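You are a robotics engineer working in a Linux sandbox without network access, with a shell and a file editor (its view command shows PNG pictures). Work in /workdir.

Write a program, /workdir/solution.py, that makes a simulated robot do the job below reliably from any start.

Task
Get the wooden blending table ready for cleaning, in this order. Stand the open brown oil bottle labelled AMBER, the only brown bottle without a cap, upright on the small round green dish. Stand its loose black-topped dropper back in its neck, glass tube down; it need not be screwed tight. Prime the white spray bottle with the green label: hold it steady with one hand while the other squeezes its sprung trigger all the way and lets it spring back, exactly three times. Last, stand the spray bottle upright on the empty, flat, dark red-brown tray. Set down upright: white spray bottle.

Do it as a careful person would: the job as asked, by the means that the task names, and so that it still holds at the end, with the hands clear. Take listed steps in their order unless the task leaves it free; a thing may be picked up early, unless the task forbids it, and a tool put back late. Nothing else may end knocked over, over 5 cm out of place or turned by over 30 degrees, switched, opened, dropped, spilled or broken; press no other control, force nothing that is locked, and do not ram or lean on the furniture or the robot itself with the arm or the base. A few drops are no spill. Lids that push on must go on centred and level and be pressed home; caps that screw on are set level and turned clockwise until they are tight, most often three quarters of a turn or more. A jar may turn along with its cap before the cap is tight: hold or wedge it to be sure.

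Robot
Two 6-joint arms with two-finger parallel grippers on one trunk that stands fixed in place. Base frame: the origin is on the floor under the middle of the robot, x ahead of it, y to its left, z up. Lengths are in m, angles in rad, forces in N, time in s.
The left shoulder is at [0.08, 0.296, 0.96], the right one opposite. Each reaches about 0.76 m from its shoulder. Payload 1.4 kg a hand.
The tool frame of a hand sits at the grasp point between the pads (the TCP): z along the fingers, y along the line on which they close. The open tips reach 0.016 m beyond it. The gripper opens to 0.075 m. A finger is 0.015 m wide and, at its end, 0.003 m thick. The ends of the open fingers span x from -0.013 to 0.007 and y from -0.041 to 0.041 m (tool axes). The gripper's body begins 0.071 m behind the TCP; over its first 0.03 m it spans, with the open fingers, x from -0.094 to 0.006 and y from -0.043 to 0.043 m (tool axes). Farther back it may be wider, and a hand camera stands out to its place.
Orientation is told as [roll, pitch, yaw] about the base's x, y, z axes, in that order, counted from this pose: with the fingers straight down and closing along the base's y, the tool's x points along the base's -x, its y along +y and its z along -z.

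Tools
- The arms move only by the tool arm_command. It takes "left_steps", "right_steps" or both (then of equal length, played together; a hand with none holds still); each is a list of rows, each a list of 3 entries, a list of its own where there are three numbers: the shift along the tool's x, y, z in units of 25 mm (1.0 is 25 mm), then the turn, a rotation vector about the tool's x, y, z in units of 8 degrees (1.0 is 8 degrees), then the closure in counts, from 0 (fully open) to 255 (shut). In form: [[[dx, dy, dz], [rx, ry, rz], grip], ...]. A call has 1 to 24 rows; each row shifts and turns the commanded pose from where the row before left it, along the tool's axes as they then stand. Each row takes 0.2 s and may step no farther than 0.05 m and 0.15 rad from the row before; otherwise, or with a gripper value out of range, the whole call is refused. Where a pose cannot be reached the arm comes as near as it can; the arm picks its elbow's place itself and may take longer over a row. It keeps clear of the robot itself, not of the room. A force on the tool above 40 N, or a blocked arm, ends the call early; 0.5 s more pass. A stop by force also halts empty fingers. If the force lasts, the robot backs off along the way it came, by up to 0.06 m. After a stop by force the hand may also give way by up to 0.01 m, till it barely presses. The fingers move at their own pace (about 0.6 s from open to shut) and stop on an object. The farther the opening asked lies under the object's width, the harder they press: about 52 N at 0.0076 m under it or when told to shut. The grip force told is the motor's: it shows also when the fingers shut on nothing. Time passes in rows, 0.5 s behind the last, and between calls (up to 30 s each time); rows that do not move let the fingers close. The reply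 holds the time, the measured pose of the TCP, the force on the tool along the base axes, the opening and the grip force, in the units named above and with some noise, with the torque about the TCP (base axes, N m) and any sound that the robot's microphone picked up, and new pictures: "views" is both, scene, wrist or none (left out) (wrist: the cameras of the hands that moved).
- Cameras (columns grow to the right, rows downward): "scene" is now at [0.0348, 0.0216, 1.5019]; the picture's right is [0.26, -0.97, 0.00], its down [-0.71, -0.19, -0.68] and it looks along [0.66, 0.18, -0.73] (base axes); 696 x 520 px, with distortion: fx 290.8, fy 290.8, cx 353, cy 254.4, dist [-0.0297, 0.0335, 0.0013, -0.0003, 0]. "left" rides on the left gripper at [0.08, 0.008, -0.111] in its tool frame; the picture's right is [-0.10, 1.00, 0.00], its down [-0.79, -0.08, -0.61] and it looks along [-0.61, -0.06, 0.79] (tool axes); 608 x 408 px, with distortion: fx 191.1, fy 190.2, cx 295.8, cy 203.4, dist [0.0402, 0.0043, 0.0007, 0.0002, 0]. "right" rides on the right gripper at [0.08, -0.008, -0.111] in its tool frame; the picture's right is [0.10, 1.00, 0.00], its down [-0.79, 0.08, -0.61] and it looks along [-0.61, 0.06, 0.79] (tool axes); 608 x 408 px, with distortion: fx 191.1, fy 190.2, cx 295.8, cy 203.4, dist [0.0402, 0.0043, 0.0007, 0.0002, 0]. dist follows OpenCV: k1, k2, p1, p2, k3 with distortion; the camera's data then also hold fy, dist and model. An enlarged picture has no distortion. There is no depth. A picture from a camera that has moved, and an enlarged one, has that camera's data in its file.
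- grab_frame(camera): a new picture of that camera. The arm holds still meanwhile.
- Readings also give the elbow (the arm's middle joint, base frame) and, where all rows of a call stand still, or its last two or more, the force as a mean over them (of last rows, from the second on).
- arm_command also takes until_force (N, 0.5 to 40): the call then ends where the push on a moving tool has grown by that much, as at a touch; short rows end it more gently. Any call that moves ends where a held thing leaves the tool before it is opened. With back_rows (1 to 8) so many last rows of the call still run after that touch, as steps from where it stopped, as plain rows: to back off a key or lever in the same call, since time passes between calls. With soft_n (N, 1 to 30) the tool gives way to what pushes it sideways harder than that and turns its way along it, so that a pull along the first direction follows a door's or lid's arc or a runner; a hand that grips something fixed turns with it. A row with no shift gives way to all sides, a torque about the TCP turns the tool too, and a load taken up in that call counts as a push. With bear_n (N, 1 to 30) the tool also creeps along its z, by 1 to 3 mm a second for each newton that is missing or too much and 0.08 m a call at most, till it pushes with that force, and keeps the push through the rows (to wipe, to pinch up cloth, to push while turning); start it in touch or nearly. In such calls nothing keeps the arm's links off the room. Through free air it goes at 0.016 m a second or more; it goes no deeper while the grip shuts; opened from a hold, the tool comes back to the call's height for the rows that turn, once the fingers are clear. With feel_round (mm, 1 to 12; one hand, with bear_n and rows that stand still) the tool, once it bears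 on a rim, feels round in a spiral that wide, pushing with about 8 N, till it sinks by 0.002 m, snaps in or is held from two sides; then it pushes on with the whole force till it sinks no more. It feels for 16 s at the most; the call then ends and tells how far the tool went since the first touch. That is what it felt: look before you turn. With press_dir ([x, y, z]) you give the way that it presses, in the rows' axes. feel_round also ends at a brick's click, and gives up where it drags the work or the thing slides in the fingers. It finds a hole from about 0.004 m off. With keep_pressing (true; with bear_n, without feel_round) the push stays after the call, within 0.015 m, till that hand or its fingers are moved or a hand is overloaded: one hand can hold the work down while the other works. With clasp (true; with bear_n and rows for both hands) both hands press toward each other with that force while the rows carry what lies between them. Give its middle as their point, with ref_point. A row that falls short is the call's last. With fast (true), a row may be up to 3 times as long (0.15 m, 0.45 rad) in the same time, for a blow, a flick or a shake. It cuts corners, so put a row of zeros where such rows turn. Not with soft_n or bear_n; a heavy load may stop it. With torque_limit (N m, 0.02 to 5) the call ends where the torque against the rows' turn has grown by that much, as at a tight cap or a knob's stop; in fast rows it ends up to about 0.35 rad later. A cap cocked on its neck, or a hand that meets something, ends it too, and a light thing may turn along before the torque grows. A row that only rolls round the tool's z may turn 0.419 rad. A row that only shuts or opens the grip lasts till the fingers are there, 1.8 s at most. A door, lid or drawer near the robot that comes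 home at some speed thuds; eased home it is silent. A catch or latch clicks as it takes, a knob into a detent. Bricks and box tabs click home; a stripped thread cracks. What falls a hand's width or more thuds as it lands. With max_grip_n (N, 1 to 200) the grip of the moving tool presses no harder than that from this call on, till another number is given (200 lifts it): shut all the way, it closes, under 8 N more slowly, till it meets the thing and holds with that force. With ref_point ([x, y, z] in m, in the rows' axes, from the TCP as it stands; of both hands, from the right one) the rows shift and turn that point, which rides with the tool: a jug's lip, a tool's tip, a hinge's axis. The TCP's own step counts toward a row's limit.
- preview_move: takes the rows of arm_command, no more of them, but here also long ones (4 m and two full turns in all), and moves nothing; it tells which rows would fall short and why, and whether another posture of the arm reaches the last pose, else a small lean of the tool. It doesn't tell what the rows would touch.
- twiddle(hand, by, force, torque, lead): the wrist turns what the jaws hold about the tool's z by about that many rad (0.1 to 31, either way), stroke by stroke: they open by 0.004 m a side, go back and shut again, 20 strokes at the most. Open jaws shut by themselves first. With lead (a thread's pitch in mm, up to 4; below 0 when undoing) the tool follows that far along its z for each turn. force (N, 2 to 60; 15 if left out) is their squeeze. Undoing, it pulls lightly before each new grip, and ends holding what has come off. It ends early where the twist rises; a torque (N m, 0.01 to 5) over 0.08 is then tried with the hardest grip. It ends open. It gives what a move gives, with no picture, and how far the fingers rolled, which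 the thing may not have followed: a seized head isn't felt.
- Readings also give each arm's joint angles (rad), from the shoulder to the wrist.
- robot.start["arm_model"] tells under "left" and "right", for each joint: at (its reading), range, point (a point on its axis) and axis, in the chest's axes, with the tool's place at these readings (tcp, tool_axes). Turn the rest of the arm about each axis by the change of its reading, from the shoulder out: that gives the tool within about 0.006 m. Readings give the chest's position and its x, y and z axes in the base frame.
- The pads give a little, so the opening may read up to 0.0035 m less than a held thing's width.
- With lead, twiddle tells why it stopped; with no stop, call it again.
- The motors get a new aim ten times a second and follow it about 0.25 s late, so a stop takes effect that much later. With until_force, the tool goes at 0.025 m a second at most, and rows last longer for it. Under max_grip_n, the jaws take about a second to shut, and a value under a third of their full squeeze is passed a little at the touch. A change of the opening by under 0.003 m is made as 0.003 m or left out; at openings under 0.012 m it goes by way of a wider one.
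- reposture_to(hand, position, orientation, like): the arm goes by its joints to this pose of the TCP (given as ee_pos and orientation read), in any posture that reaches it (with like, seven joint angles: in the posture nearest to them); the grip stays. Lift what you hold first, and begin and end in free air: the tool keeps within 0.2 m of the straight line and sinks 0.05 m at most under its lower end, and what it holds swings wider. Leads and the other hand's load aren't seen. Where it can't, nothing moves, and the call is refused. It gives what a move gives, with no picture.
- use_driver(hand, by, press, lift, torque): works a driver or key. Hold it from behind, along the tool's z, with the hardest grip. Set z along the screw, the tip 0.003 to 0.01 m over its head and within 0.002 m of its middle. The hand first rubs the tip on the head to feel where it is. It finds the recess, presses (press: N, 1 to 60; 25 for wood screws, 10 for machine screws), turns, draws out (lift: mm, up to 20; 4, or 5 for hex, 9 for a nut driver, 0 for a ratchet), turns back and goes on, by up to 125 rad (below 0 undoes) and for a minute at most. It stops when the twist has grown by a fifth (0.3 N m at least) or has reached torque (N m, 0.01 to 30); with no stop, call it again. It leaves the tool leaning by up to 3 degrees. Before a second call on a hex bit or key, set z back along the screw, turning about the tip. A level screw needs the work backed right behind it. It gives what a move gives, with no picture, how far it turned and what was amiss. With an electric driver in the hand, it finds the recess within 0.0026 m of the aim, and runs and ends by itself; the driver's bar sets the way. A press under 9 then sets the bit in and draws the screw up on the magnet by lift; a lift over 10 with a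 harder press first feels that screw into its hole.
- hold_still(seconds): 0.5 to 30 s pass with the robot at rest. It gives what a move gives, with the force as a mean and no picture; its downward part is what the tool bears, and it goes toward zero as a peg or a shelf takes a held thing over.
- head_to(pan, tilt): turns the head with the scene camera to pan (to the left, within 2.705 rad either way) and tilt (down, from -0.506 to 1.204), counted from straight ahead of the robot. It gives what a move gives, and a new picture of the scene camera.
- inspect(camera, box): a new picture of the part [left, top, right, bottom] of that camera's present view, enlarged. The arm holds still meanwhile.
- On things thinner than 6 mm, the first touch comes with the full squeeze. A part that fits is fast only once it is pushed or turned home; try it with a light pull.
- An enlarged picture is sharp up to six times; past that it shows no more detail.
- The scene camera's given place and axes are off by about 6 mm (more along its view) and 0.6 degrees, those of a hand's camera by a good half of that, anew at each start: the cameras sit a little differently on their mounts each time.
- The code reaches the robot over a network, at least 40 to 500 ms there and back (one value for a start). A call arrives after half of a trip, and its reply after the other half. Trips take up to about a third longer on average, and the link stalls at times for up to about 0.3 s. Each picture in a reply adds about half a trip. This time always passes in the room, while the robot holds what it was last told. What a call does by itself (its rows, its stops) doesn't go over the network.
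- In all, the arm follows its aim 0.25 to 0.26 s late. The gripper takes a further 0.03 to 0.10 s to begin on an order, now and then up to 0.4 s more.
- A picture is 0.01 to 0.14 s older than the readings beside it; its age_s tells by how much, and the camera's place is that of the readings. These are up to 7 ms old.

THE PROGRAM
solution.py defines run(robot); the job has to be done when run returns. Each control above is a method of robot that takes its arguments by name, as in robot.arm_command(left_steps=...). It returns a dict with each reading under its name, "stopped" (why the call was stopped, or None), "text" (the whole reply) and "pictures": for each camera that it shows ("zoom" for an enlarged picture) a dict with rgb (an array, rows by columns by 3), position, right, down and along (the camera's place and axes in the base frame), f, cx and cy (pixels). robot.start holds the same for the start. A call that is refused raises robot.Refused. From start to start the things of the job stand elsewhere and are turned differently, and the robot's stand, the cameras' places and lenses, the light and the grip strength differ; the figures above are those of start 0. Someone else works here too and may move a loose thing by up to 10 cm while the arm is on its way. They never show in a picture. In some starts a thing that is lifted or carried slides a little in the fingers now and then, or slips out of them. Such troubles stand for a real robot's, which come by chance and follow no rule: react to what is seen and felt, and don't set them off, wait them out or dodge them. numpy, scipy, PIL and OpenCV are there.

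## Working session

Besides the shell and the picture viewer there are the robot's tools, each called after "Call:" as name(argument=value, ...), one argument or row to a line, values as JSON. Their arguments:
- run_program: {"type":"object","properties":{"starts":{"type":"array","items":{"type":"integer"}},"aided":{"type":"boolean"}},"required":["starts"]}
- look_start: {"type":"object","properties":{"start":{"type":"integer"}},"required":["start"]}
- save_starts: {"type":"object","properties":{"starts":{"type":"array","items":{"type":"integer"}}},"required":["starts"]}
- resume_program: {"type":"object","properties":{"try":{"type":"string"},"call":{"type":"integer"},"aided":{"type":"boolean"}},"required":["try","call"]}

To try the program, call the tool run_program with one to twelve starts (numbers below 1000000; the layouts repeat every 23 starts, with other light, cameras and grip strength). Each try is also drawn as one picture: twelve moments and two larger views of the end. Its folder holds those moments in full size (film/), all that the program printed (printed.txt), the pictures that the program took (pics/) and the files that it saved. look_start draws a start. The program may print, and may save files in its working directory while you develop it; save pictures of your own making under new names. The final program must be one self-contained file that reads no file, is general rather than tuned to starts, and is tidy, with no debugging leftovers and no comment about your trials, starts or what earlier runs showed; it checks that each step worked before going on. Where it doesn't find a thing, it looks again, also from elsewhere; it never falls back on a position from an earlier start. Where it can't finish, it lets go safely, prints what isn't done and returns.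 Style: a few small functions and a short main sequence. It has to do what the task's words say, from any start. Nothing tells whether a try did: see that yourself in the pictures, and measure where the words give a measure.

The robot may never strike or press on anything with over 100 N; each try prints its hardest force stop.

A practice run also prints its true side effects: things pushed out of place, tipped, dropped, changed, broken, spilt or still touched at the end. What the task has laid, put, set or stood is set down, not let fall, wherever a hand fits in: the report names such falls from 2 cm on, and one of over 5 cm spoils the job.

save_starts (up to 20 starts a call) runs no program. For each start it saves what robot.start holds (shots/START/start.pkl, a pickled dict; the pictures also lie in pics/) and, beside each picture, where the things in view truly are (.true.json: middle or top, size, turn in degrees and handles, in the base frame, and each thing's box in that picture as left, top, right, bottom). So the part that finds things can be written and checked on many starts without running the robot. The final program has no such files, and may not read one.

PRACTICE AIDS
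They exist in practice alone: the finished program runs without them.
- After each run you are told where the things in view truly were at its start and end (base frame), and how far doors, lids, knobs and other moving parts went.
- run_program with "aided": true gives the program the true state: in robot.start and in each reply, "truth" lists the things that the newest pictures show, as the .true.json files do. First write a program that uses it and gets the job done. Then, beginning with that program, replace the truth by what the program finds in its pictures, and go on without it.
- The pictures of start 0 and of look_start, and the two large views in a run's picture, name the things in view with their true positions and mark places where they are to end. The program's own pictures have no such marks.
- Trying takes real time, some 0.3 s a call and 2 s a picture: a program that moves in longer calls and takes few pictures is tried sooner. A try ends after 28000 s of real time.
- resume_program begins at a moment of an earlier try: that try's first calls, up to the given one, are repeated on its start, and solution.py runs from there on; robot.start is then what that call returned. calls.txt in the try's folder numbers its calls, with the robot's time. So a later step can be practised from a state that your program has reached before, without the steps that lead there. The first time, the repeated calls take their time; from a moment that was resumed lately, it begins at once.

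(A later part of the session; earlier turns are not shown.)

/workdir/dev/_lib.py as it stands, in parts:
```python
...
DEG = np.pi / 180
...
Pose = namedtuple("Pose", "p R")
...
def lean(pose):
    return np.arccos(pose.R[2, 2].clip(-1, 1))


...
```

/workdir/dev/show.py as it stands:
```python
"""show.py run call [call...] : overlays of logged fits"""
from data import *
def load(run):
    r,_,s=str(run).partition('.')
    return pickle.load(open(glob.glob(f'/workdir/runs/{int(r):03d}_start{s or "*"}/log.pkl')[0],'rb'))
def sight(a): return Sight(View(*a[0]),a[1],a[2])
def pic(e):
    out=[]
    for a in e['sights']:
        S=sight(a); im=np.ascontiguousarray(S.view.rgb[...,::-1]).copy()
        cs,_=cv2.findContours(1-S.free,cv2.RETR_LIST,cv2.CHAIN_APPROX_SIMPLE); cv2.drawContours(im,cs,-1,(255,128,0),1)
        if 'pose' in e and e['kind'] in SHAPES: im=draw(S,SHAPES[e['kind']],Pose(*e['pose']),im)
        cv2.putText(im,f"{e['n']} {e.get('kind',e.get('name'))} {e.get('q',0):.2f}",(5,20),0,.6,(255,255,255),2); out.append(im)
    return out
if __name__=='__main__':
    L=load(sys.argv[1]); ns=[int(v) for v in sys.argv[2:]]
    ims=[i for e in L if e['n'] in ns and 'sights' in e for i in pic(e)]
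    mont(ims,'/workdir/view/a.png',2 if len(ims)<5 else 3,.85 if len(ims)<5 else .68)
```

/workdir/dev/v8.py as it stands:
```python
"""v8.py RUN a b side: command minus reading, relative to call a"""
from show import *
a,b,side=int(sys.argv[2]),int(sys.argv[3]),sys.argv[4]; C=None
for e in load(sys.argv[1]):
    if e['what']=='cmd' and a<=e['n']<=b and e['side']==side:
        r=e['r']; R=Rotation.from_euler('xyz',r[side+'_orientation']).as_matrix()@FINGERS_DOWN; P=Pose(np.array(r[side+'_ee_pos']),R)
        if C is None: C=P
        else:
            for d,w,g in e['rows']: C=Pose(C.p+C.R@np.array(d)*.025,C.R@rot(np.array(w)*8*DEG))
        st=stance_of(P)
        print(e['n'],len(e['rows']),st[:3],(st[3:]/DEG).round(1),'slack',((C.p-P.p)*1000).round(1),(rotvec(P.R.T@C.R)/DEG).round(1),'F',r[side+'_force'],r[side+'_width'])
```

```bash
cd /workdir && cat dev/sp1.py dev/sp2.py dev/sp3.py; cat dev/p.sh; cat dev/hook.py; ls
```

```text
"""held-spray cases: the head's zoom, the hand's picture, the truth"""
from tl import *
def spray_cases(d):
    L=pickle.load(open(d+'/log.pkl','rb')); out=[]
    frames=sorted(glob.glob(d+'/pics/*_left.json')+glob.glob(d+'/pics/*_right.json'),key=lambda f:int(os.path.basename(f).split('_')[0]))[2:]
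    calls=[int(l.split()[0]) for l in open(d+'/calls.txt') if 'grab_frame' in l]
    assert len(calls)==len(frames),(d,len(calls),len(frames))
    byc=dict(zip(calls,frames)); mounts={m[1]:np.array(m[2].split(),float)/1000 for m in re.finditer(r'MOUNT (\w+) \[(.*)\]',open(d+'/log.txt').read())}
    fits={e['n']:e for e in L if e['what']=='fit' and e.get('kind')=='spray' and e['spread'][3]>.01 and e['spread'][0]==.03}
    for n,e in fits.items():
        c=max(k for k in calls if k<n); cmd=[x for x in L if x['what']=='cmd' and x['n']<n][-1]; side=cmd['side']
        st=[x for x in L if x['what']=='state' and x['n']<n][-1]
        out.append(dict(name=d.split('/')[-1][1:].replace('_start','.'),n=n,e=e,frame=byc[c],side=side,r=cmd['r'],mount=mounts[side],state=st,truth=(e['truth'].get('spray') or [None])[0]))
    return out
if __name__=='__main__':
    ims=[]
    for a in sys.argv[1:]:
        r,ns=a.split(':'); r,s=r.split('.')
        for c in spray_cases(f'/workdir/runs/{int(r):03d}_start{s}'):
            if str(c['n']) in ns.split(','): ims.append(cv2.imread(c['frame'][:-5]+'.png')); print(c['n'],c['truth'])
    mont(ims,'/workdir/view/a.png',2,.95)
from sp1 import *
class FakeRobot: pass
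def hand_sight(c):
    P=picture(c['frame']); side=c['side']; rb=FakeRobot(); rb.start=c['r']
    arm=Arm(rb,side); cam=Camera(rb,[arm]); cam.arm,cam.name,cam.offset=arm,side,c['mount']
    cam.woods=[np.array(c['e']['sights'][0][1])]
    return arm,cam.look(P)
if __name__=='__main__':
    out=[]
    for d in sorted(sum((glob.glob(f'/workdir/runs/{p}_*') for p in ('025','026','027','031','032','034','038','039','040','041')),[])):
        try: C=spray_cases(d)
        except Exception as x: print(d,repr(x)[:60]); continue
        for c in C:
            c['e']={k:v for k,v in c['e'].items() if k!='truth'}; c['state']=None
        out+=[c for c in C if c['r'][c['side']+'_width']<.045]
    pickle.dump(out,open('/tmp/sprays.pkl','wb'))
    import collections
    print(len(out))
    for name in dict.fromkeys(c['name'] for c in out):
        cs=[c for c in out if c['name']==name and c['truth']]
        if cs and max(c['truth']['tilt'] for c in cs)>=6:
            print(name,[(c['n'],round(c['r'][c['side']+'_width']*1000),c['truth']['tilt'],round(lean(Pose(*c['e']['pose']))/DEG)) for c in cs if c['truth']['tilt']>=5][:9])
from sp2 import *
R=pickle.load(open('/tmp/sprays.pkl','rb'))
def nominal(c,arm):
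    g=Pose(*c['e']['guess']); h=stance_of(arm.pose)[3]
    R0=rot(UP*yaw_of(g)); return Pose(arm.pose.p-.005*level(h)-.187*UP,R0)
def hand_fit(S,g,sp=spread_of(.004,.03,.15,.2)):
    tries=[fit(S,SHAPES['spray'],g,sp,shifted(g,-d*UP),3) for d in (0,.022)]
    return max(tries,key=lambda t:t[1])
if __name__=='__main__':
    ims=[]
    for a in sys.argv[1:]:
        name,ns=a.split(':')
        for c in R:
            if c['name']==name and str(c['n']) in ns.split(','):
                arm,S=hand_sight(c); g=nominal(c,arm); p,q=hand_fit(S,g); T=c['truth'] or dict(tilt=-1,yaw=0,centre=[0,0,0])
                print(name,c['n'],'q',round(q,2),'lean',round(lean(p)/DEG,1),T['tilt'],'yaw',round(yaw_of(p)/DEG),T['yaw']%360-180,'z',round((place(p,.135*UP)[2]-T['centre'][2])*1000))
                im=np.ascontiguousarray(S.view.rgb[...,::-1]).copy(); ims.append(draw(S,SHAPES['spray'],p,im)[:280,130:530])
    mont(ims,'/workdir/view/a.png',3,1)
#!/bin/bash
# p.sh RUN [pattern]: key lines of a run's logs
D='PLAN|SETBACK|COLLAR|unseen \[.[a-z]|Error|TEXT [^c]'
for d in /workdir/runs/$(printf %03d $1)_*; do echo "== $d"; grep -E "${2:-$D}" $(ls $d/log.txt $d/printed.txt 2>/dev/null | head -1) | cut -c1-170; done


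# ================= DEV HOOK
import pickle, time as _time
np.set_printoptions(precision=3, suppress=True, linewidth=170)
LOG = []; TRUTH = {}; _KEY = {'dropper bottle':'bottle','card dish':'dish','dropper cap':'dropper','trigger bottle of glass cleaner':'spray','card tray':'tray'}
_HALF = dict(bottle=.0465, dish=.005, dropper=.055, spray=.135, tray=.006)
class Spy:
    def __init__(s, robot): s.robot = robot; s.start = robot.start; s.Refused = robot.Refused; s.n = 0; s.t = 0; s.note(robot.start)
    def note(s, r):
        s.t = r.get('time_s', s.t)
        if r.get('pictures'):
            new = {}
            for t in r.get('truth', []) or []:
                k = 'trigger' if t['name'] == 'spray bottle trigger' else _KEY.get(t['name'])
                if k: new.setdefault(k, []).append(t)
            TRUTH.update(new)
            for P in r['pictures'].values(): P['call'] = s.n
    def __getattr__(s, name):
        def call(**k):
            r = getattr(s.robot, name)(**k); s.n += 1; s.note(r)
            if name == 'arm_command':
                side = 'left' if 'left_steps' in k else 'right'
                LOG.append(dict(what='cmd', n=s.n, side=side, rows=k.get(side+'_steps'), r={a:b for a,b in r.items() if a not in ('pictures','truth')}))
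                pass
            if r.get('stopped') or r.get('heard'): say('TEXT', r.get('heard'), r.get('stopped'))
            return r
        return call
_HALF.update({'fallen bottle': 0, 'fallen dropper': 0})
_MID = {'fallen bottle': [-.0095, 0, .0224], 'fallen dropper': [-.019, 0, .008]}
def true_of(k, p):
    k = k.split()[-1]
    return min(TRUTH.get(k) or [dict(centre=[np.nan]*3, yaw=0, tilt=0)], key=lambda t: np.linalg.norm(np.array(t['centre'])-p))
def off(k, pose):
    t = true_of(k, pose.p)
    return f"-true {((place(pose, np.array(_MID.get(k, _HALF[k]*UP)))-t['centre'])*1000).round(1)} lean {lean(pose)/DEG:.1f}/{t['tilt']}" + (f" yaw {yaw_of(pose)/DEG:.0f}/{t['yaw']%360-180:.0f}" if k in YAWS else '')
OUT = open('log.txt', 'w')
def say(*a): print(f'#{SPY.n} t{SPY.t:.0f}', *a, flush=True, file=OUT)
_vinit = View.__init__
def _v(self, picture, turn=np.eye(3), shift=np.zeros(3)):
    _vinit(self, picture, turn, shift); self.args = (picture, turn, shift)
View.__init__ = _v
_sinit = Sight.__init__
def _s(self, view, wood, covers=()):
    _sinit(self, view, wood, covers); self.args = (view.args, wood, list(covers))
Sight.__init__ = _s
def _plain(p): return None if p is None else (p.p, p.R)
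_locate = locate; _fit = fit; _DEPTH = [0]
def _kind(shape): return next((k for k, v in SHAPES.items() if v is shape), '?')
def locate(sight, kind, guess, reach, **k):
    _DEPTH[0] += 1; pose, q = _locate(sight, kind, guess, reach, **k); _DEPTH[0] -= 1
    LOG.append(dict(what='locate', n=SPY.n, sights=[sight.args], kind=kind, guess=_plain(guess), reach=reach, k=k, pose=_plain(pose), q=q, truth=dict(TRUTH)))
    say(f'  locate {kind} q{q:.2f} -guess', ((pose.p-guess.p)*1000).round(1), off(kind, pose))
    return pose, q
def fit(sight, shape, guess, spread, start=None, rounds=1):
    pose, q = _fit(sight, shape, guess, spread, start, rounds)
    if not _DEPTH[0]:
        kind = _kind(shape)
        LOG.append(dict(what='fit', n=SPY.n, sights=[sight.args], kind=kind, guess=_plain(guess), spread=spread, start=_plain(start), pose=_plain(pose), q=q, truth=dict(TRUTH)))
        say(f'  fit {kind} q{q:.2f} -guess', ((pose.p-guess.p)*1000).round(1), off(kind, pose))
    return pose, q
_lower = Load.lower
def _l(self, goal):
    say('lower from', ((self.pose.p-goal.p)*1000).round(1))
    try: _lower(self, goal)
    finally: say('lowered to', ((self.pose.p-goal.p)*1000).round(1))
Load.lower = _l
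_jaws = Arm.jaws
def _j(self, opening, force=30):
    heard = _jaws(self, opening, force)
    if force == PINCHES[0].force or getattr(self, 'pinched', 0):
        self.pinched = force == PINCHES[0].force
        if 'truth' in self.robot.start:
            self.robot.grab_frame(camera=self.side); t = true_of('spray', self.pose.p)
            say('PINCH', self.width, TRUTH.get('trigger', [{}])[0].get('now'), t['centre'], t['tilt'], t['yaw'])
    if opening == 0: say('shut', self.side, self.width, self.reply[self.side+'_gripper_force'], 'shift', (self.shift*1000).round(1), 'turn', (rotvec(self.turn)/DEG).round(1))
    return heard
Arm.jaws = _j
_tube = tube_line
def tube_line(sight, back, pose, reach):
    r = _tube(sight, back, pose, reach); d = ((r[1]-sight.view.pixels(place(pose, r[0])))*r[2]).sum(1)
    LOG.append(dict(what='tube', n=SPY.n, side=sight.args, back=back.args, pose=_plain(pose), line=r))
    say('  tube px', d[[0,-1]].round(1), 'sure', r[3].mean().round(2)); return r
_sight = Load.sight
def _ls(self, target, reach):
    _sight(self, target, reach)
    if target:
        a, b = true_of(self.kind, self.pose.p), true_of(target, self.pose.p)
        est = place(self.pose, _HALF[self.kind]*UP) - self.bench.things[target].p - _HALF[target]*UP
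        say('REL est', (est*1000).round(1), 'err', ((est-np.array(a['centre'])+b['centre'])*1000).round(1))
Load.sight = _ls
_carry = carry
def carry(bench, plan, target=None):
    if plan: say('PLAN', plan.kind, '->', target, plan.arm.side, f'z{plan.grasp.height} p{plan.grasp.pitch/DEG:.0f} h{(yaw_of(bench.things[plan.kind])+plan.grasp.heading)/DEG:.0f}->{(yaw_of(plan.goal)+plan.grasp.heading)/DEG:.0f}', bench.things[plan.kind].p[:2], plan.goal.p[:2])
    _carry(bench, plan, target)
_ln = lay_nearer
def lay_nearer(bench, plan):
    say('PLAN lay', plan.kind, plan.arm.side, f'p{plan.grasp.pitch/DEG:.0f} h{(yaw_of(plan.source)+plan.grasp.heading)/DEG:.0f}->{(yaw_of(plan.goal)+plan.grasp.heading)/DEG:.0f}', plan.source.p[:2], plan.goal.p[:2]); _ln(bench, plan)
_su = stand_up
def stand_up(bench, plan, kind, target):
    say('PLAN up', plan.kind, plan.arm.side, f'h{yaw_of(plan.source)/DEG:.0f}->{yaw_of(plan.goal)/DEG:.0f}', plan.source.p[:2]); _su(bench, plan, kind, target)
_survey = Bench.survey
def _sv(self, *a):
    _survey(self, *a); say('SURVEY', 'unseen', [k for k in THINGS if k not in self.seen], 'gone', [k for k in THINGS if k not in self.things], 'fallen', [k for k in FALLEN.values() if k in self.things], 'edge', round(self.edge, 3), 'clutter', len(self.clutter))
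    LOG.append(dict(what='state', n=SPY.n, things={k: _plain(p) for k, p in self.things.items()}, clutter=self.clutter, edge=self.edge, truth=dict(TRUTH)))
Bench.survey = _sv
_cd = collar_down
def collar_down(bench, arm):
    r = _cd(bench, arm); p = bench.things['bottle'].p; a, b = true_of('dropper', p), true_of('bottle', p)
    say('COLLAR', r, 'true', ((np.array(a['centre']) - b['centre']) * 1000).round(), a['tilt'], b['tilt']); return r
_si = sight_in
def sight_in(bench, arm, kind, reach):
    _si(bench, arm, kind, reach)
    if reach > .02: say('HAND', arm.side, 'shift', (arm.shift*1000).round(1), 'turn', (rotvec(arm.turn)/DEG).round(1))
_fm = Camera.find_mount
def _m(self, view):
    _DEPTH[0] += 1; _fm(self, view); _DEPTH[0] -= 1; say('MOUNT', self.name, (self.offset*1000).round(1))
Camera.find_mount = _m
_init = Setback.__init__
def _sb(self, *a):
    _init(self, *a); say('SETBACK', *a)
Setback.__init__ = _sb
_run = run
def run(robot):
    global SPY
    SPY = Spy(robot)
    try: _run(SPY)
    except Exception:
        import traceback; print(traceback.format_exc()[-900:])
    finally:
        pickle.dump(LOG, open('log.pkl', 'wb'))
TURNS = 12
_gauge = Bench.gauge
def _g(self):
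    _gauge(self); say('GAUGE', (self.scene.offset*1000).round(1))
Bench.gauge = _g
_lm = Load.move
def _lmv(self, goal, **k):
    _lm(self, goal, **k)
    if self.kind == 'dropper' and k.get('step') == 0.008: say('  TIP', ((self.pose.p-goal.p)*1000).round(1), round((goal.p[2]-TABLE-.024)*1000))
Load.move = _lmv
__pycache__
dev
pics
runs
shots
solution.py
src
start0
view
```

```bash
cd /workdir; cat dev/tr.py; cat dev/offc.py; cat dev/slid.py
```

```text
"""tr.py RUN.S kind: changes of the true pose"""
from show import *
L=load(sys.argv[1]); last=None
for e in L:
    T=e.get('truth',{}).get(sys.argv[2])
    if T:
        t=min(T,key=lambda t:t['centre'][0]+abs(t['centre'][2]-1)*0) if last is None else min(T,key=lambda t:np.linalg.norm(np.array(t['centre'])-last[:3]))
        v=np.r_[t['centre'],t['yaw']/1000,t['tilt']/1000]
        if last is None or np.abs(v-last).max()>.002: print(e['n'],v[:3],t['yaw'],t['tilt']); last=v


# fixture: the bottle is first stood off-centre, and that is overlooked till the dropper is in
_seats = seats; _placed = placed; FIRST = [True]
def seats(bench, target):
    goals, costs = _seats(bench, target)
    if target == 'dish' and FIRST[0]: goals = [shifted(g, 0.018 * level(goals[0].p[1] * 40)) for g in goals]
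    return goals, costs
def placed(bench, kind, target):
    if bench.seated: FIRST[0] = False
    if kind == 'bottle' and FIRST[0] and bench.placed.get('bottle'): return True
    r = _placed(bench, kind, target); say('PLACED', kind, r); return r
STEPS = STEPS[:2]; TURNS = 7


# fixture: the first grasp of bottle and dropper is made too high, unknown to the program
HIGH = {'bottle': 0.029, 'dropper': 0.021}
_th = take_hold
def take_hold(bench, arm, kind, grasp, pose):
    d = HIGH.pop(kind, 0)
    if not d: return _th(bench, arm, kind, grasp, pose)
    close_in(bench, arm, kind, grasp, grasp_stance(grasp, pose))
    arm.move(shifted(arm.pose, d * UP), near=0.002)
    arm.jaws(0, grasp.force)
    arm.holding, bench.things[kind] = 0.005, pose
    _li0 = Load.__init__
    def _li(self, *a):
        _li0(self, *a); self.local = self.as_picked = within(arm.pose, shifted(pose, d * UP)); Load.__init__ = _li0
    Load.__init__ = _li
```

```bash
cd /workdir && cut -c1-190 runs/041_start1673/log.txt | head -60; cat runs/041_start1673/printed.txt | head -20; cd dev; python tr.py 41.1673 spray; python v8.py 41.1673 14 50 left 2>&1 | cut -c1-200 | head -50
```

```text
#0 t0 MOUNT left [-2.1  1.9 -2.9]
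#0 t0 MOUNT right [-2.9  1.3 -0.6]
#4 t10   locate spray q0.84 -guess [ 0.1 -4.7 -0.3] -true [ 1.  -1.7 -0.3] lean 0.0/0 yaw -102/-103
#5 t10   locate dropper q0.68 -guess [-1.   1.3  0. ] -true [ 1.  -6.7  0. ] lean 0.0/0
#6 t10   locate bottle q0.56 -guess [-5.3 -6.2  0. ] -true [135.7 653.8  -0.5] lean 0.0/0
#7 t10   locate bottle q0.74 -guess [-3.2 -1.3  0. ] -true [ 1.8 -5.3 -0.5] lean 0.0/0
#8 t10   locate dish q0.95 -guess [-4.3  0.2  0.1] -true [ 1.7 -4.8  0.1] lean 0.0/0
#9 t10   locate tray q0.75 -guess [-0.6  2.9 -0. ] -true [ 1.4 -3.1 -0. ] lean 0.0/0 yaw 129/-51
#9 t10 SURVEY unseen [] gone [] fallen [] edge 0.385 clutter 26
#10 t10   fit spray q0.93 -guess [ 4.7 -2.  -3.4] -true [ 5.6 -3.8 -3.7] lean 0.1/0 yaw -102/-103
#11 t10   fit dropper q0.82 -guess [-0.6 -0.1  0.6] -true [ 0.4 -6.8  0.6] lean 0.0/0
#12 t10   fit bottle q0.82 -guess [ 0.4  0.1 -0.2] -true [ 2.2 -5.3 -0.7] lean 0.0/0
#13 t10   fit dish q1.00 -guess [-2.9  0.9  4. ] -true [-1.1 -3.9  4.1] lean 0.0/0
#14 t10   fit tray q0.88 -guess [ 1.4 -1.2 -1.7] -true [ 2.8 -4.3 -1.7] lean 0.0/0 yaw 129/-51
#14 t10 GAUGE [-0.2 -0.   0.2]
#16 t17   locate spray q0.83 -guess [ 3.6 -3.8 -0.2] -true [ 4.4 -5.6 -0.5] lean 0.1/0 yaw -102/-103
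#17 t17   locate dropper q0.69 -guess [ 3.2 -2.5  0. ] -true [ 4.2 -9.2  0. ] lean 0.0/0
#18 t17   locate bottle q0.75 -guess [ 3.6 -3.6  0. ] -true [ 5.4 -8.9 -0.5] lean 0.0/0
#19 t17   locate dish q0.90 -guess [ 2.  -2.9  0.1] -true [ 3.7 -7.7  0.2] lean 0.0/0
#20 t17   locate tray q0.78 -guess [ 2.4 -4.5  0.1] -true [ 3.8 -7.7  0. ] lean 0.0/0 yaw 129/-51
#20 t17 SURVEY unseen [] gone [] fallen [] edge 0.39 clutter 26
#20 t17 PLACED bottle False
#20 t17 PLACED dropper False
#20 t17 PLAN spray -> None right z0.187 p0 h-12->60 [ 0.564 -0.197] [0.46 0.24]
#23 t28   locate spray q0.82 -guess [ 0.2  0.1 -0.1] -true [ 4.6 -5.6 -0.6] lean 0.1/0 yaw -102/-103
#25 t28   locate spray q0.55 -guess [-5.1  6.3 -3.6] -true [-0.6  0.7 -4.1] lean 0.1/0 yaw -102/-103
#25 t28 HAND right shift [ 5.1 -6.3  3.6] turn [ 0.5 -0.4 -1.2]
#29 t32   locate spray q0.49 -guess [1.1 0.8 2.4] -true [ 5.5 -4.8  1.9] lean 0.1/0 yaw -102/-103
#35 t41 shut right 0.0307 44.6 shift [ 3.9 -7.1  1.2] turn [ 0.3 -0.7 -1.4]
#49 t55   locate spray q0.23 -guess [-37.2  20.2  -0. ] -true [-25.7   4.1  25.2] lean 0.5/11 yaw -94/-116
#49 t55   fit spray q0.86 -guess [-33.6  30.5  -5.5] -true [-27.5   4.6  19.3] lean 4.6/11 yaw -114/-116
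#56 t64   locate spray q0.44 -guess [-14.9   8.6   0. ] -true [-1.7 -1.8 -9.2] lean 4.5/11 yaw -109/-108
#56 t64   fit spray q0.85 -guess [-36.5  10.1  21.9] -true [-21.1   1.   12.8] lean 3.8/11 yaw -108/-108
#59 t68   locate spray q0.41 -guess [-13.7   6.4   0. ] -true [  0.6  -2.1 -10.2] lean 4.8/11 yaw -98/-99
#59 t68   fit spray q0.77 -guess [-22.7   5.5   7.2] -true [-2.2 -1.9 -3.1] lean 5.3/11 yaw -101/-99
#59 t68 SETBACK the right hand has lost its hold
#68 t87   locate spray q0.17 -guess [ -3.1 -21.6  -0. ] -true [-158.1   16.4  108. ] lean 0.0/91 yaw -49/-113
#69 t87   locate spray q0.14 -guess [-22.6 -12.6  -0. ] -true [-121.6   25.4  108. ] lean 0.0/91 yaw 177/-113
#70 t87   locate dropper q0.69 -guess [-1.6  2.2  0. ] -true [ 2.6 -6.9  0. ] lean 0.0/0
#71 t87   locate bottle q0.08 -guess [-27.7  -1.5  -0. ] -true [-164.3  -40.5   -0.5] lean 0.0/0
#72 t87   locate bottle q0.56 -guess [-2.2 -1.4  0. ] -true [ -3.2 624.6  -0.5] lean 0.0/0
#73 t87   locate bottle q0.54 -guess [-0.2 -2.6  0. ] -true [-77.2 143.4  -0.5] lean 0.0/0
#74 t87   locate bottle q0.45 -guess [-9.9 -4.5  0. ] -true [-70.9 245.5  -0.5] lean 0.0/0
#75 t87   locate bottle q0.55 -guess [-2.7  1.1  0. ] -true [-111.7  387.1   -0.5] lean 0.0/0
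#76 t87   locate bottle q0.10 -guess [48. 49.  0.] -true [-317.   759.    -0.5] lean 0.0/0
#77 t87   locate bottle q0.02 -guess [0. 0. 0.] -true [-136.6  -38.9   -0.5] lean 0.0/0
#78 t87   locate dish q0.94 -guess [-1.4  2.4  0.1] -true [ 2.3 -5.3  0.2] lean 0.0/0
#79 t87   locate tray q0.76 -guess [-1.6  3.6 -0. ] -true [ 2.2 -4.1 -0. ] lean 0.0/0 yaw 129/-51
#79 t87 SURVEY unseen ['spray', 'bottle'] gone ['spray', 'bottle'] fallen [] edge 0.385 clutter 26
#79 t87 PLACED bottle False
#79 t87 PLACED dropper False
#82 t96   locate spray q0.11 -guess [-40.8 -16.1  -0. ] -true [100.2 533.9 108. ] lean 0.0/91 yaw 23/-113
#83 t96   locate spray q0.11 -guess [-39.1  -8.   -0.1] -true [149.9 550.  107.9] lean 0.0/91 yaw 14/-113
#84 t96   locate spray q0.13 -guess [22.7  8.3  0. ] -true [207.7 702.3 108. ] lean 0.0/91 yaw 32/-113
#88 t106   locate spray q0.24 -guess [ 17.7 -17.1   0. ] -true [210.7 692.9 108. ] lean 0.0/91 yaw 42/-113
#89 t106   locate spray q0.13 -guess [-24.1 -24.6  -0. ] -true [116.9 537.4 108. ] lean 0.0/91 yaw 5/-113
#90 t106   locate spray q0.07 -guess [-1.4  7.7 -0. ] -true [-84.4  29.7 108. ] lean 0.0/91 yaw -50/-113
#91 t106   locate spray q0.15 -guess [-8.4 34.3 -0. ] -true [212.6 612.3 108. ] lean 0.0/91 yaw 137/-113
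#98 t124 SETBACK the spray is not to be seen
#100 t125   locate spray q0.15 -guess [-48.8  -1.9  -0. ] -true [-199.8   36.1  108. ] lean 0.0/91 yaw -177/-113
the right hand has lost its hold
the spray is not to be seen
the spray is not to be seen
the spray is not to be seen
the spray is not to be seen
the spray is not to be seen
the spray is not to be seen
Not done: stand the bottle on the dish; stand the dropper in the neck
4 [ 0.559 -0.191  1.065] 77.0 0
49 [ 0.552 -0.18   1.084] 64.0 11
56 [ 0.537 -0.126  1.111] 72.0 11
59 [ 0.513 -0.073  1.118] 81.0 11
68 [ 0.631 -0.146  0.957] 67.0 91
```

```bash
cd /workdir/dev && python - <<'E'
from sp2 import *
R=pickle.load(open('/tmp/sprays.pkl','rb'))
print(len(R))
import collections
for name in dict.fromkeys(c['name'] for c in R):
    cs=[c for c in R if c['name']==name and c['truth']]
    if cs: print(name,len(cs),'w',sorted(set(round(c['r'][c['side']+'_width']*1000) for c in cs)),'tilt',[c['truth']['tilt'] for c in cs][:12],'est',[round(lean(Pose(*c['e']['pose']))/DEG) for c in cs][:12])
E
```

```text
540
25.13 11 w [30, 32] tilt [1, 2, 7, 7, 7, 5, 4, 3, 1, 1, 1] est [1, 1, 6, 7, 6, 5, 4, 3, 1, 0, 0]
25.17 24 w [30, 31] tilt [0, 1, 0, 0, 0, 0, 1, 3, 2, 2, 2, 0] est [2, 1, 1, 1, 1, 1, 1, 3, 2, 2, 1, 1]
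25.25 20 w [31, 32] tilt [0, 1, 2, 3, 3, 2, 1, 3, 5, 6, 5, 4] est [1, 2, 3, 4, 4, 0, 1, 4, 5, 6, 5, 4]
25.26 14 w [31, 32] tilt [2, 3, 3, 3, 3, 2, 3, 2, 3, 3, 5, 4] est [3, 3, 4, 4, 4, 4, 4, 0, 2, 2, 4, 2]
25.28 8 w [31] tilt [0, 1, 5, 6, 5, 4, 2, 1] est [1, 0, 5, 7, 6, 5, 0, 1]
26.23 14 w [30, 31] tilt [3, 4, 5, 6, 3, 1, 1, 1, 3, 3, 6, 1] est [3, 3, 4, 3, 1, 0, 0, 0, 2, 2, 5, 0]
26.36 9 w [31] tilt [1, 5, 6, 5, 4, 4, 4, 2, 1] est [0, 4, 6, 6, 5, 5, 5, 0, 1]
26.48 10 w [31] tilt [1, 4, 6, 4, 4, 5, 5, 1, 1, 0] est [2, 4, 5, 4, 4, 5, 5, 1, 0, 1]
27.31 15 w [30, 31] tilt [3, 2, 2, 1, 1, 4, 3, 3, 0, 1, 0, 1] est [2, 1, 2, 0, 0, 3, 3, 3, 1, 1, 0, 1]
27.34 6 w [30] tilt [1, 3, 4, 5, 5, 1] est [1, 1, 4, 5, 5, 1]
27.35 7 w [30, 31] tilt [0, 8, 10, 7, 1, 0, 0] est [1, 6, 10, 7, 1, 0, 0]
27.37 4 w [31] tilt [2, 3, 4, 1] est [1, 3, 4, 0]
27.40 21 w [30, 31] tilt [1, 1, 1, 1, 1, 1, 3, 3, 3, 1, 1, 3] est [1, 2, 2, 2, 2, 2, 3, 3, 3, 1, 3, 2]
27.42 7 w [31] tilt [3, 4, 4, 4, 3, 1, 1] est [3, 4, 4, 4, 3, 0, 1]
31.44 14 w [30, 31] tilt [1, 1, 2, 1, 1, 1, 1, 2, 1, 4, 4, 3] est [1, 1, 1, 2, 2, 1, 1, 0, 0, 4, 6, 5]
31.45 16 w [31, 35, 36] tilt [5, 6, 5, 3, 2, 1, 6, 6, 1, 1, 5, 8] est [4, 5, 5, 2, 2, 1, 3, 5, 0, 0, 5, 7]
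31.46 10 w [31] tilt [1, 3, 4, 4, 4, 4, 4, 2, 1, 3] est [2, 3, 3, 3, 4, 4, 5, 1, 1, 1]
31.49 13 w [31] tilt [1, 2, 2, 3, 3, 3, 1, 4, 4, 3, 2, 1] est [2, 3, 3, 4, 4, 3, 0, 3, 3, 2, 0, 0]
31.51 7 w [31] tilt [2, 5, 6, 4, 4, 1, 2] est [1, 5, 6, 5, 5, 1, 0]
31.54 15 w [31, 32, 33, 34, 35] tilt [4, 4, 4, 3, 0, 10, 9, 6, 7, 14, 14, 15] est [4, 4, 4, 2, 1, 4, 6, 5, 6, 5, 6, 6]
32.57 6 w [30] tilt [1, 4, 5, 5, 5, 1] est [1, 2, 4, 5, 5, 0]
32.58 12 w [30, 31, 32] tilt [10, 10, 9, 2, 2, 7, 9, 1, 3, 5, 6, 1] est [8, 8, 7, 1, 2, 8, 10, 1, 2, 6, 6, 2]
32.59 10 w [30] tilt [2, 5, 6, 4, 3, 3, 3, 2, 2, 1] est [1, 5, 6, 5, 4, 4, 6, 1, 1, 2]
32.60 4 w [31] tilt [1, 3, 4, 1] est [1, 3, 5, 0]
32.63 23 w [31] tilt [1, 1, 1, 1, 1, 1, 3, 3, 2, 1, 1, 4] est [1, 2, 1, 1, 1, 1, 3, 3, 3, 0, 0, 3]
32.64 6 w [32] tilt [0, 1, 2, 2, 1, 1] est [1, 1, 3, 2, 0, 0]
32.66 8 w [30, 31] tilt [1, 7, 6, 3, 3, 1, 5, 1] est [1, 6, 7, 4, 1, 1, 3, 1]
32.67 15 w [30, 32] tilt [1, 1, 1, 1, 1, 1, 1, 2, 0, 5, 6, 3] est [1, 1, 1, 1, 1, 1, 1, 0, 1, 4, 8, 5]
32.68 6 w [30, 31] tilt [5, 6, 6, 9, 8, 3] est [5, 6, 6, 7, 6, 2]
34.58 7 w [31] tilt [3, 6, 7, 3, 3, 1, 1] est [1, 4, 6, 4, 2, 0, 0]
34.65 6 w [31] tilt [3, 5, 5, 4, 1, 1] est [3, 5, 5, 3, 0, 1]
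38.187268 12 w [31, 32] tilt [2, 1, 3, 3, 2, 0, 2, 4, 4, 4, 2, 2] est [2, 3, 5, 4, 1, 1, 2, 3, 4, 5, 1, 0]
38.23000 13 w [31] tilt [2, 4, 4, 3, 2, 2, 2, 2, 2, 2, 2, 1] est [3, 3, 3, 1, 2, 3, 3, 1, 1, 2, 2, 1]
38.269402 14 w [31, 32] tilt [3, 3, 3, 2, 2, 2, 2, 1, 4, 6, 8, 3] est [2, 3, 3, 3, 2, 3, 0, 2, 3, 5, 7, 2]
38.433670 7 w [31] tilt [1, 5, 5, 5, 3, 2, 1] est [1, 5, 6, 6, 4, 1, 1]
38.680072 15 w [31, 32] tilt [1, 2, 2, 2, 2, 3, 3, 3, 1, 2, 0, 0] est [0, 2, 1, 2, 1, 3, 3, 3, 0, 1, 1, 0]
38.926474 6 w [31] tilt [1, 3, 4, 4, 4, 0] est [2, 2, 4, 5, 5, 0]
40.1673 22 w [30, 31] tilt [0, 0, 0, 3, 3, 3, 4, 7, 6, 2, 2, 4] est [1, 1, 1, 1, 1, 2, 3, 5, 4, 1, 0, 3]
40.773 4 w [31] tilt [1, 2, 4, 1] est [1, 2, 4, 0]
41.1 8 w [31] tilt [2, 3, 3, 4, 3, 3, 4, 0] est [1, 2, 3, 4, 4, 6, 4, 1]
41.1673 3 w [34] tilt [11, 11, 11] est [5, 4, 5]
41.773 6 w [31] tilt [2, 2, 1, 1, 1, 2] est [1, 1, 2, 3, 2, 1]
```

```bash
cd /workdir/dev && cat tl.py | head -40; cat show.py | head -50; python - <<'E'
from sp2 import *
R=pickle.load(open('/tmp/sprays.pkl','rb'))
c=[c for c in R if c['name']=='41.1673'][0]
print(c['truth']); print(c['r'].keys()); print(c['e'].keys())
E
```

```text
"""tube-line cases with their true backdrops, from a run's pics"""
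from show import *
import os,re
def picture(f):
    j=json.load(open(f)); P={k:np.array(v) if isinstance(v,list) else v for k,v in j.items()}
    P['rgb']=cv2.imread(f[:-5]+'.png')[...,::-1].copy(); return P
def cases(d):
    L=pickle.load(open(d+'/log.pkl','rb')); out=[]
    files=sorted(glob.glob(d+'/pics/*_zoom.json'),key=lambda f:int(os.path.basename(f).split('_')[0]))
    calls=[int(l.split()[0]) for l in open(d+'/calls.txt') if 'inspect' in l]
    assert len(calls)==len(files),(len(calls),len(files))
    byc=dict(zip(calls,files)); used={e['n'] for e in L if 'sights' in e}
    for i,e in enumerate(L):
        if e.get('lines'):
            b=max(c for c in calls if c<e['n'] and c not in used)
            args=e['lines'][0][0]
            first=[x for x in L[:i] if x.get('kind')=='dropper'][-1]; bottle=[x for x in L[:i] if x.get('kind')=='bottle'][-1]
            out.append(dict(name=d.split('/')[-1][1:].replace('_start','.'),n=e['n'],e=e,side=args,back=((picture(byc[b]),*args[0][1:]),args[1],args[2]),first=first,bottle=bottle))
    return out
def strips(c,reach=.01):
    sight_,backdrop,pose=sight(c['side']),sight(c['back']),Pose(*c['first']['pose'])
    view,cell=sight_.view,.00025
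    local=np.outer(np.linspace(-.006,.05,113),UP); pixels=view.pixels(place(pose,local))
    normal=unit(pixels[-1]-pixels[0])[::-1]*[1,-1]
    across=normal*(cell*view.focal[0]/view.depth(place(pose,local)))[:,None]
    line=pixels[:,None]+np.arange(-65,66)[:,None]*across[:,None]
    behind=sample(backdrop.maps['rgb'],backdrop.view.pixels(view.position+view.rays(line)).reshape(line.shape))
    now=sample(sight_.maps['rgb'],line)
    return now,behind,sight_.shows(line)
if __name__=='__main__':
    ims=[]
    for c in cases('/workdir/runs/040_start1673')[:8]:
        now,behind,m=strips(c); d=np.log((now+.05)/(behind+.05))
        im=np.vstack([(now*200).clip(0,255),(behind*200).clip(0,255),(128+d*400).clip(0,255)*(.6+.4*m[...,None])]).astype(np.uint8)[...,::-1]
        ims.append(cv2.resize(im,None,fx=1.15,fy=2))
    mont(ims,'/workdir/view/a.png',8,1)
"""show.py run call [call...] : overlays of logged fits"""
from data import *
def load(run):
    r,_,s=str(run).partition('.')
    return pickle.load(open(glob.glob(f'/workdir/runs/{int(r):03d}_start{s or "*"}/log.pkl')[0],'rb'))
def sight(a): return Sight(View(*a[0]),a[1],a[2])
def pic(e):
    out=[]
    for a in e['sights']:
        S=sight(a); im=np.ascontiguousarray(S.view.rgb[...,::-1]).copy()
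        cs,_=cv2.findContours(1-S.free,cv2.RETR_LIST,cv2.CHAIN_APPROX_SIMPLE); cv2.drawContours(im,cs,-1,(255,128,0),1)
        if 'pose' in e and e['kind'] in SHAPES: im=draw(S,SHAPES[e['kind']],Pose(*e['pose']),im)
        cv2.putText(im,f"{e['n']} {e.get('kind',e.get('name'))} {e.get('q',0):.2f}",(5,20),0,.6,(255,255,255),2); out.append(im)
    return out
if __name__=='__main__':
    L=load(sys.argv[1]); ns=[int(v) for v in sys.argv[2:]]
    ims=[i for e in L if e['n'] in ns and 'sights' in e for i in pic(e)]
    mont(ims,'/workdir/view/a.png',2 if len(ims)<5 else 3,.85 if len(ims)<5 else .68)
{'name': 'trigger bottle of glass cleaner', 'centre': [0.552, -0.18, 1.084], 'size': [0.111, 0.058, 0.27], 'yaw': 64.0, 'tilt': 11, 'foot_top_z': [0.943, 1.225]}
dict_keys(['stopped', 'text', 'time_s', 'left_ee_pos', 'left_orientation', 'left_force', 'left_torque', 'left_width', 'left_gripper_force', 'left_joint angles', 'left_elbow', 'right_ee_pos', 'right_orientation', 'right_force', 'right_torque', 'right_width', 'right_gripper_force', 'right_joint angles', 'right_elbow', "right joints allow a turn about the tool's z of", 'chest position', 'chest axes', 'head pan, tilt'])
dict_keys(['what', 'n', 'sights', 'kind', 'guess', 'spread', 'start', 'pose', 'q'])
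```

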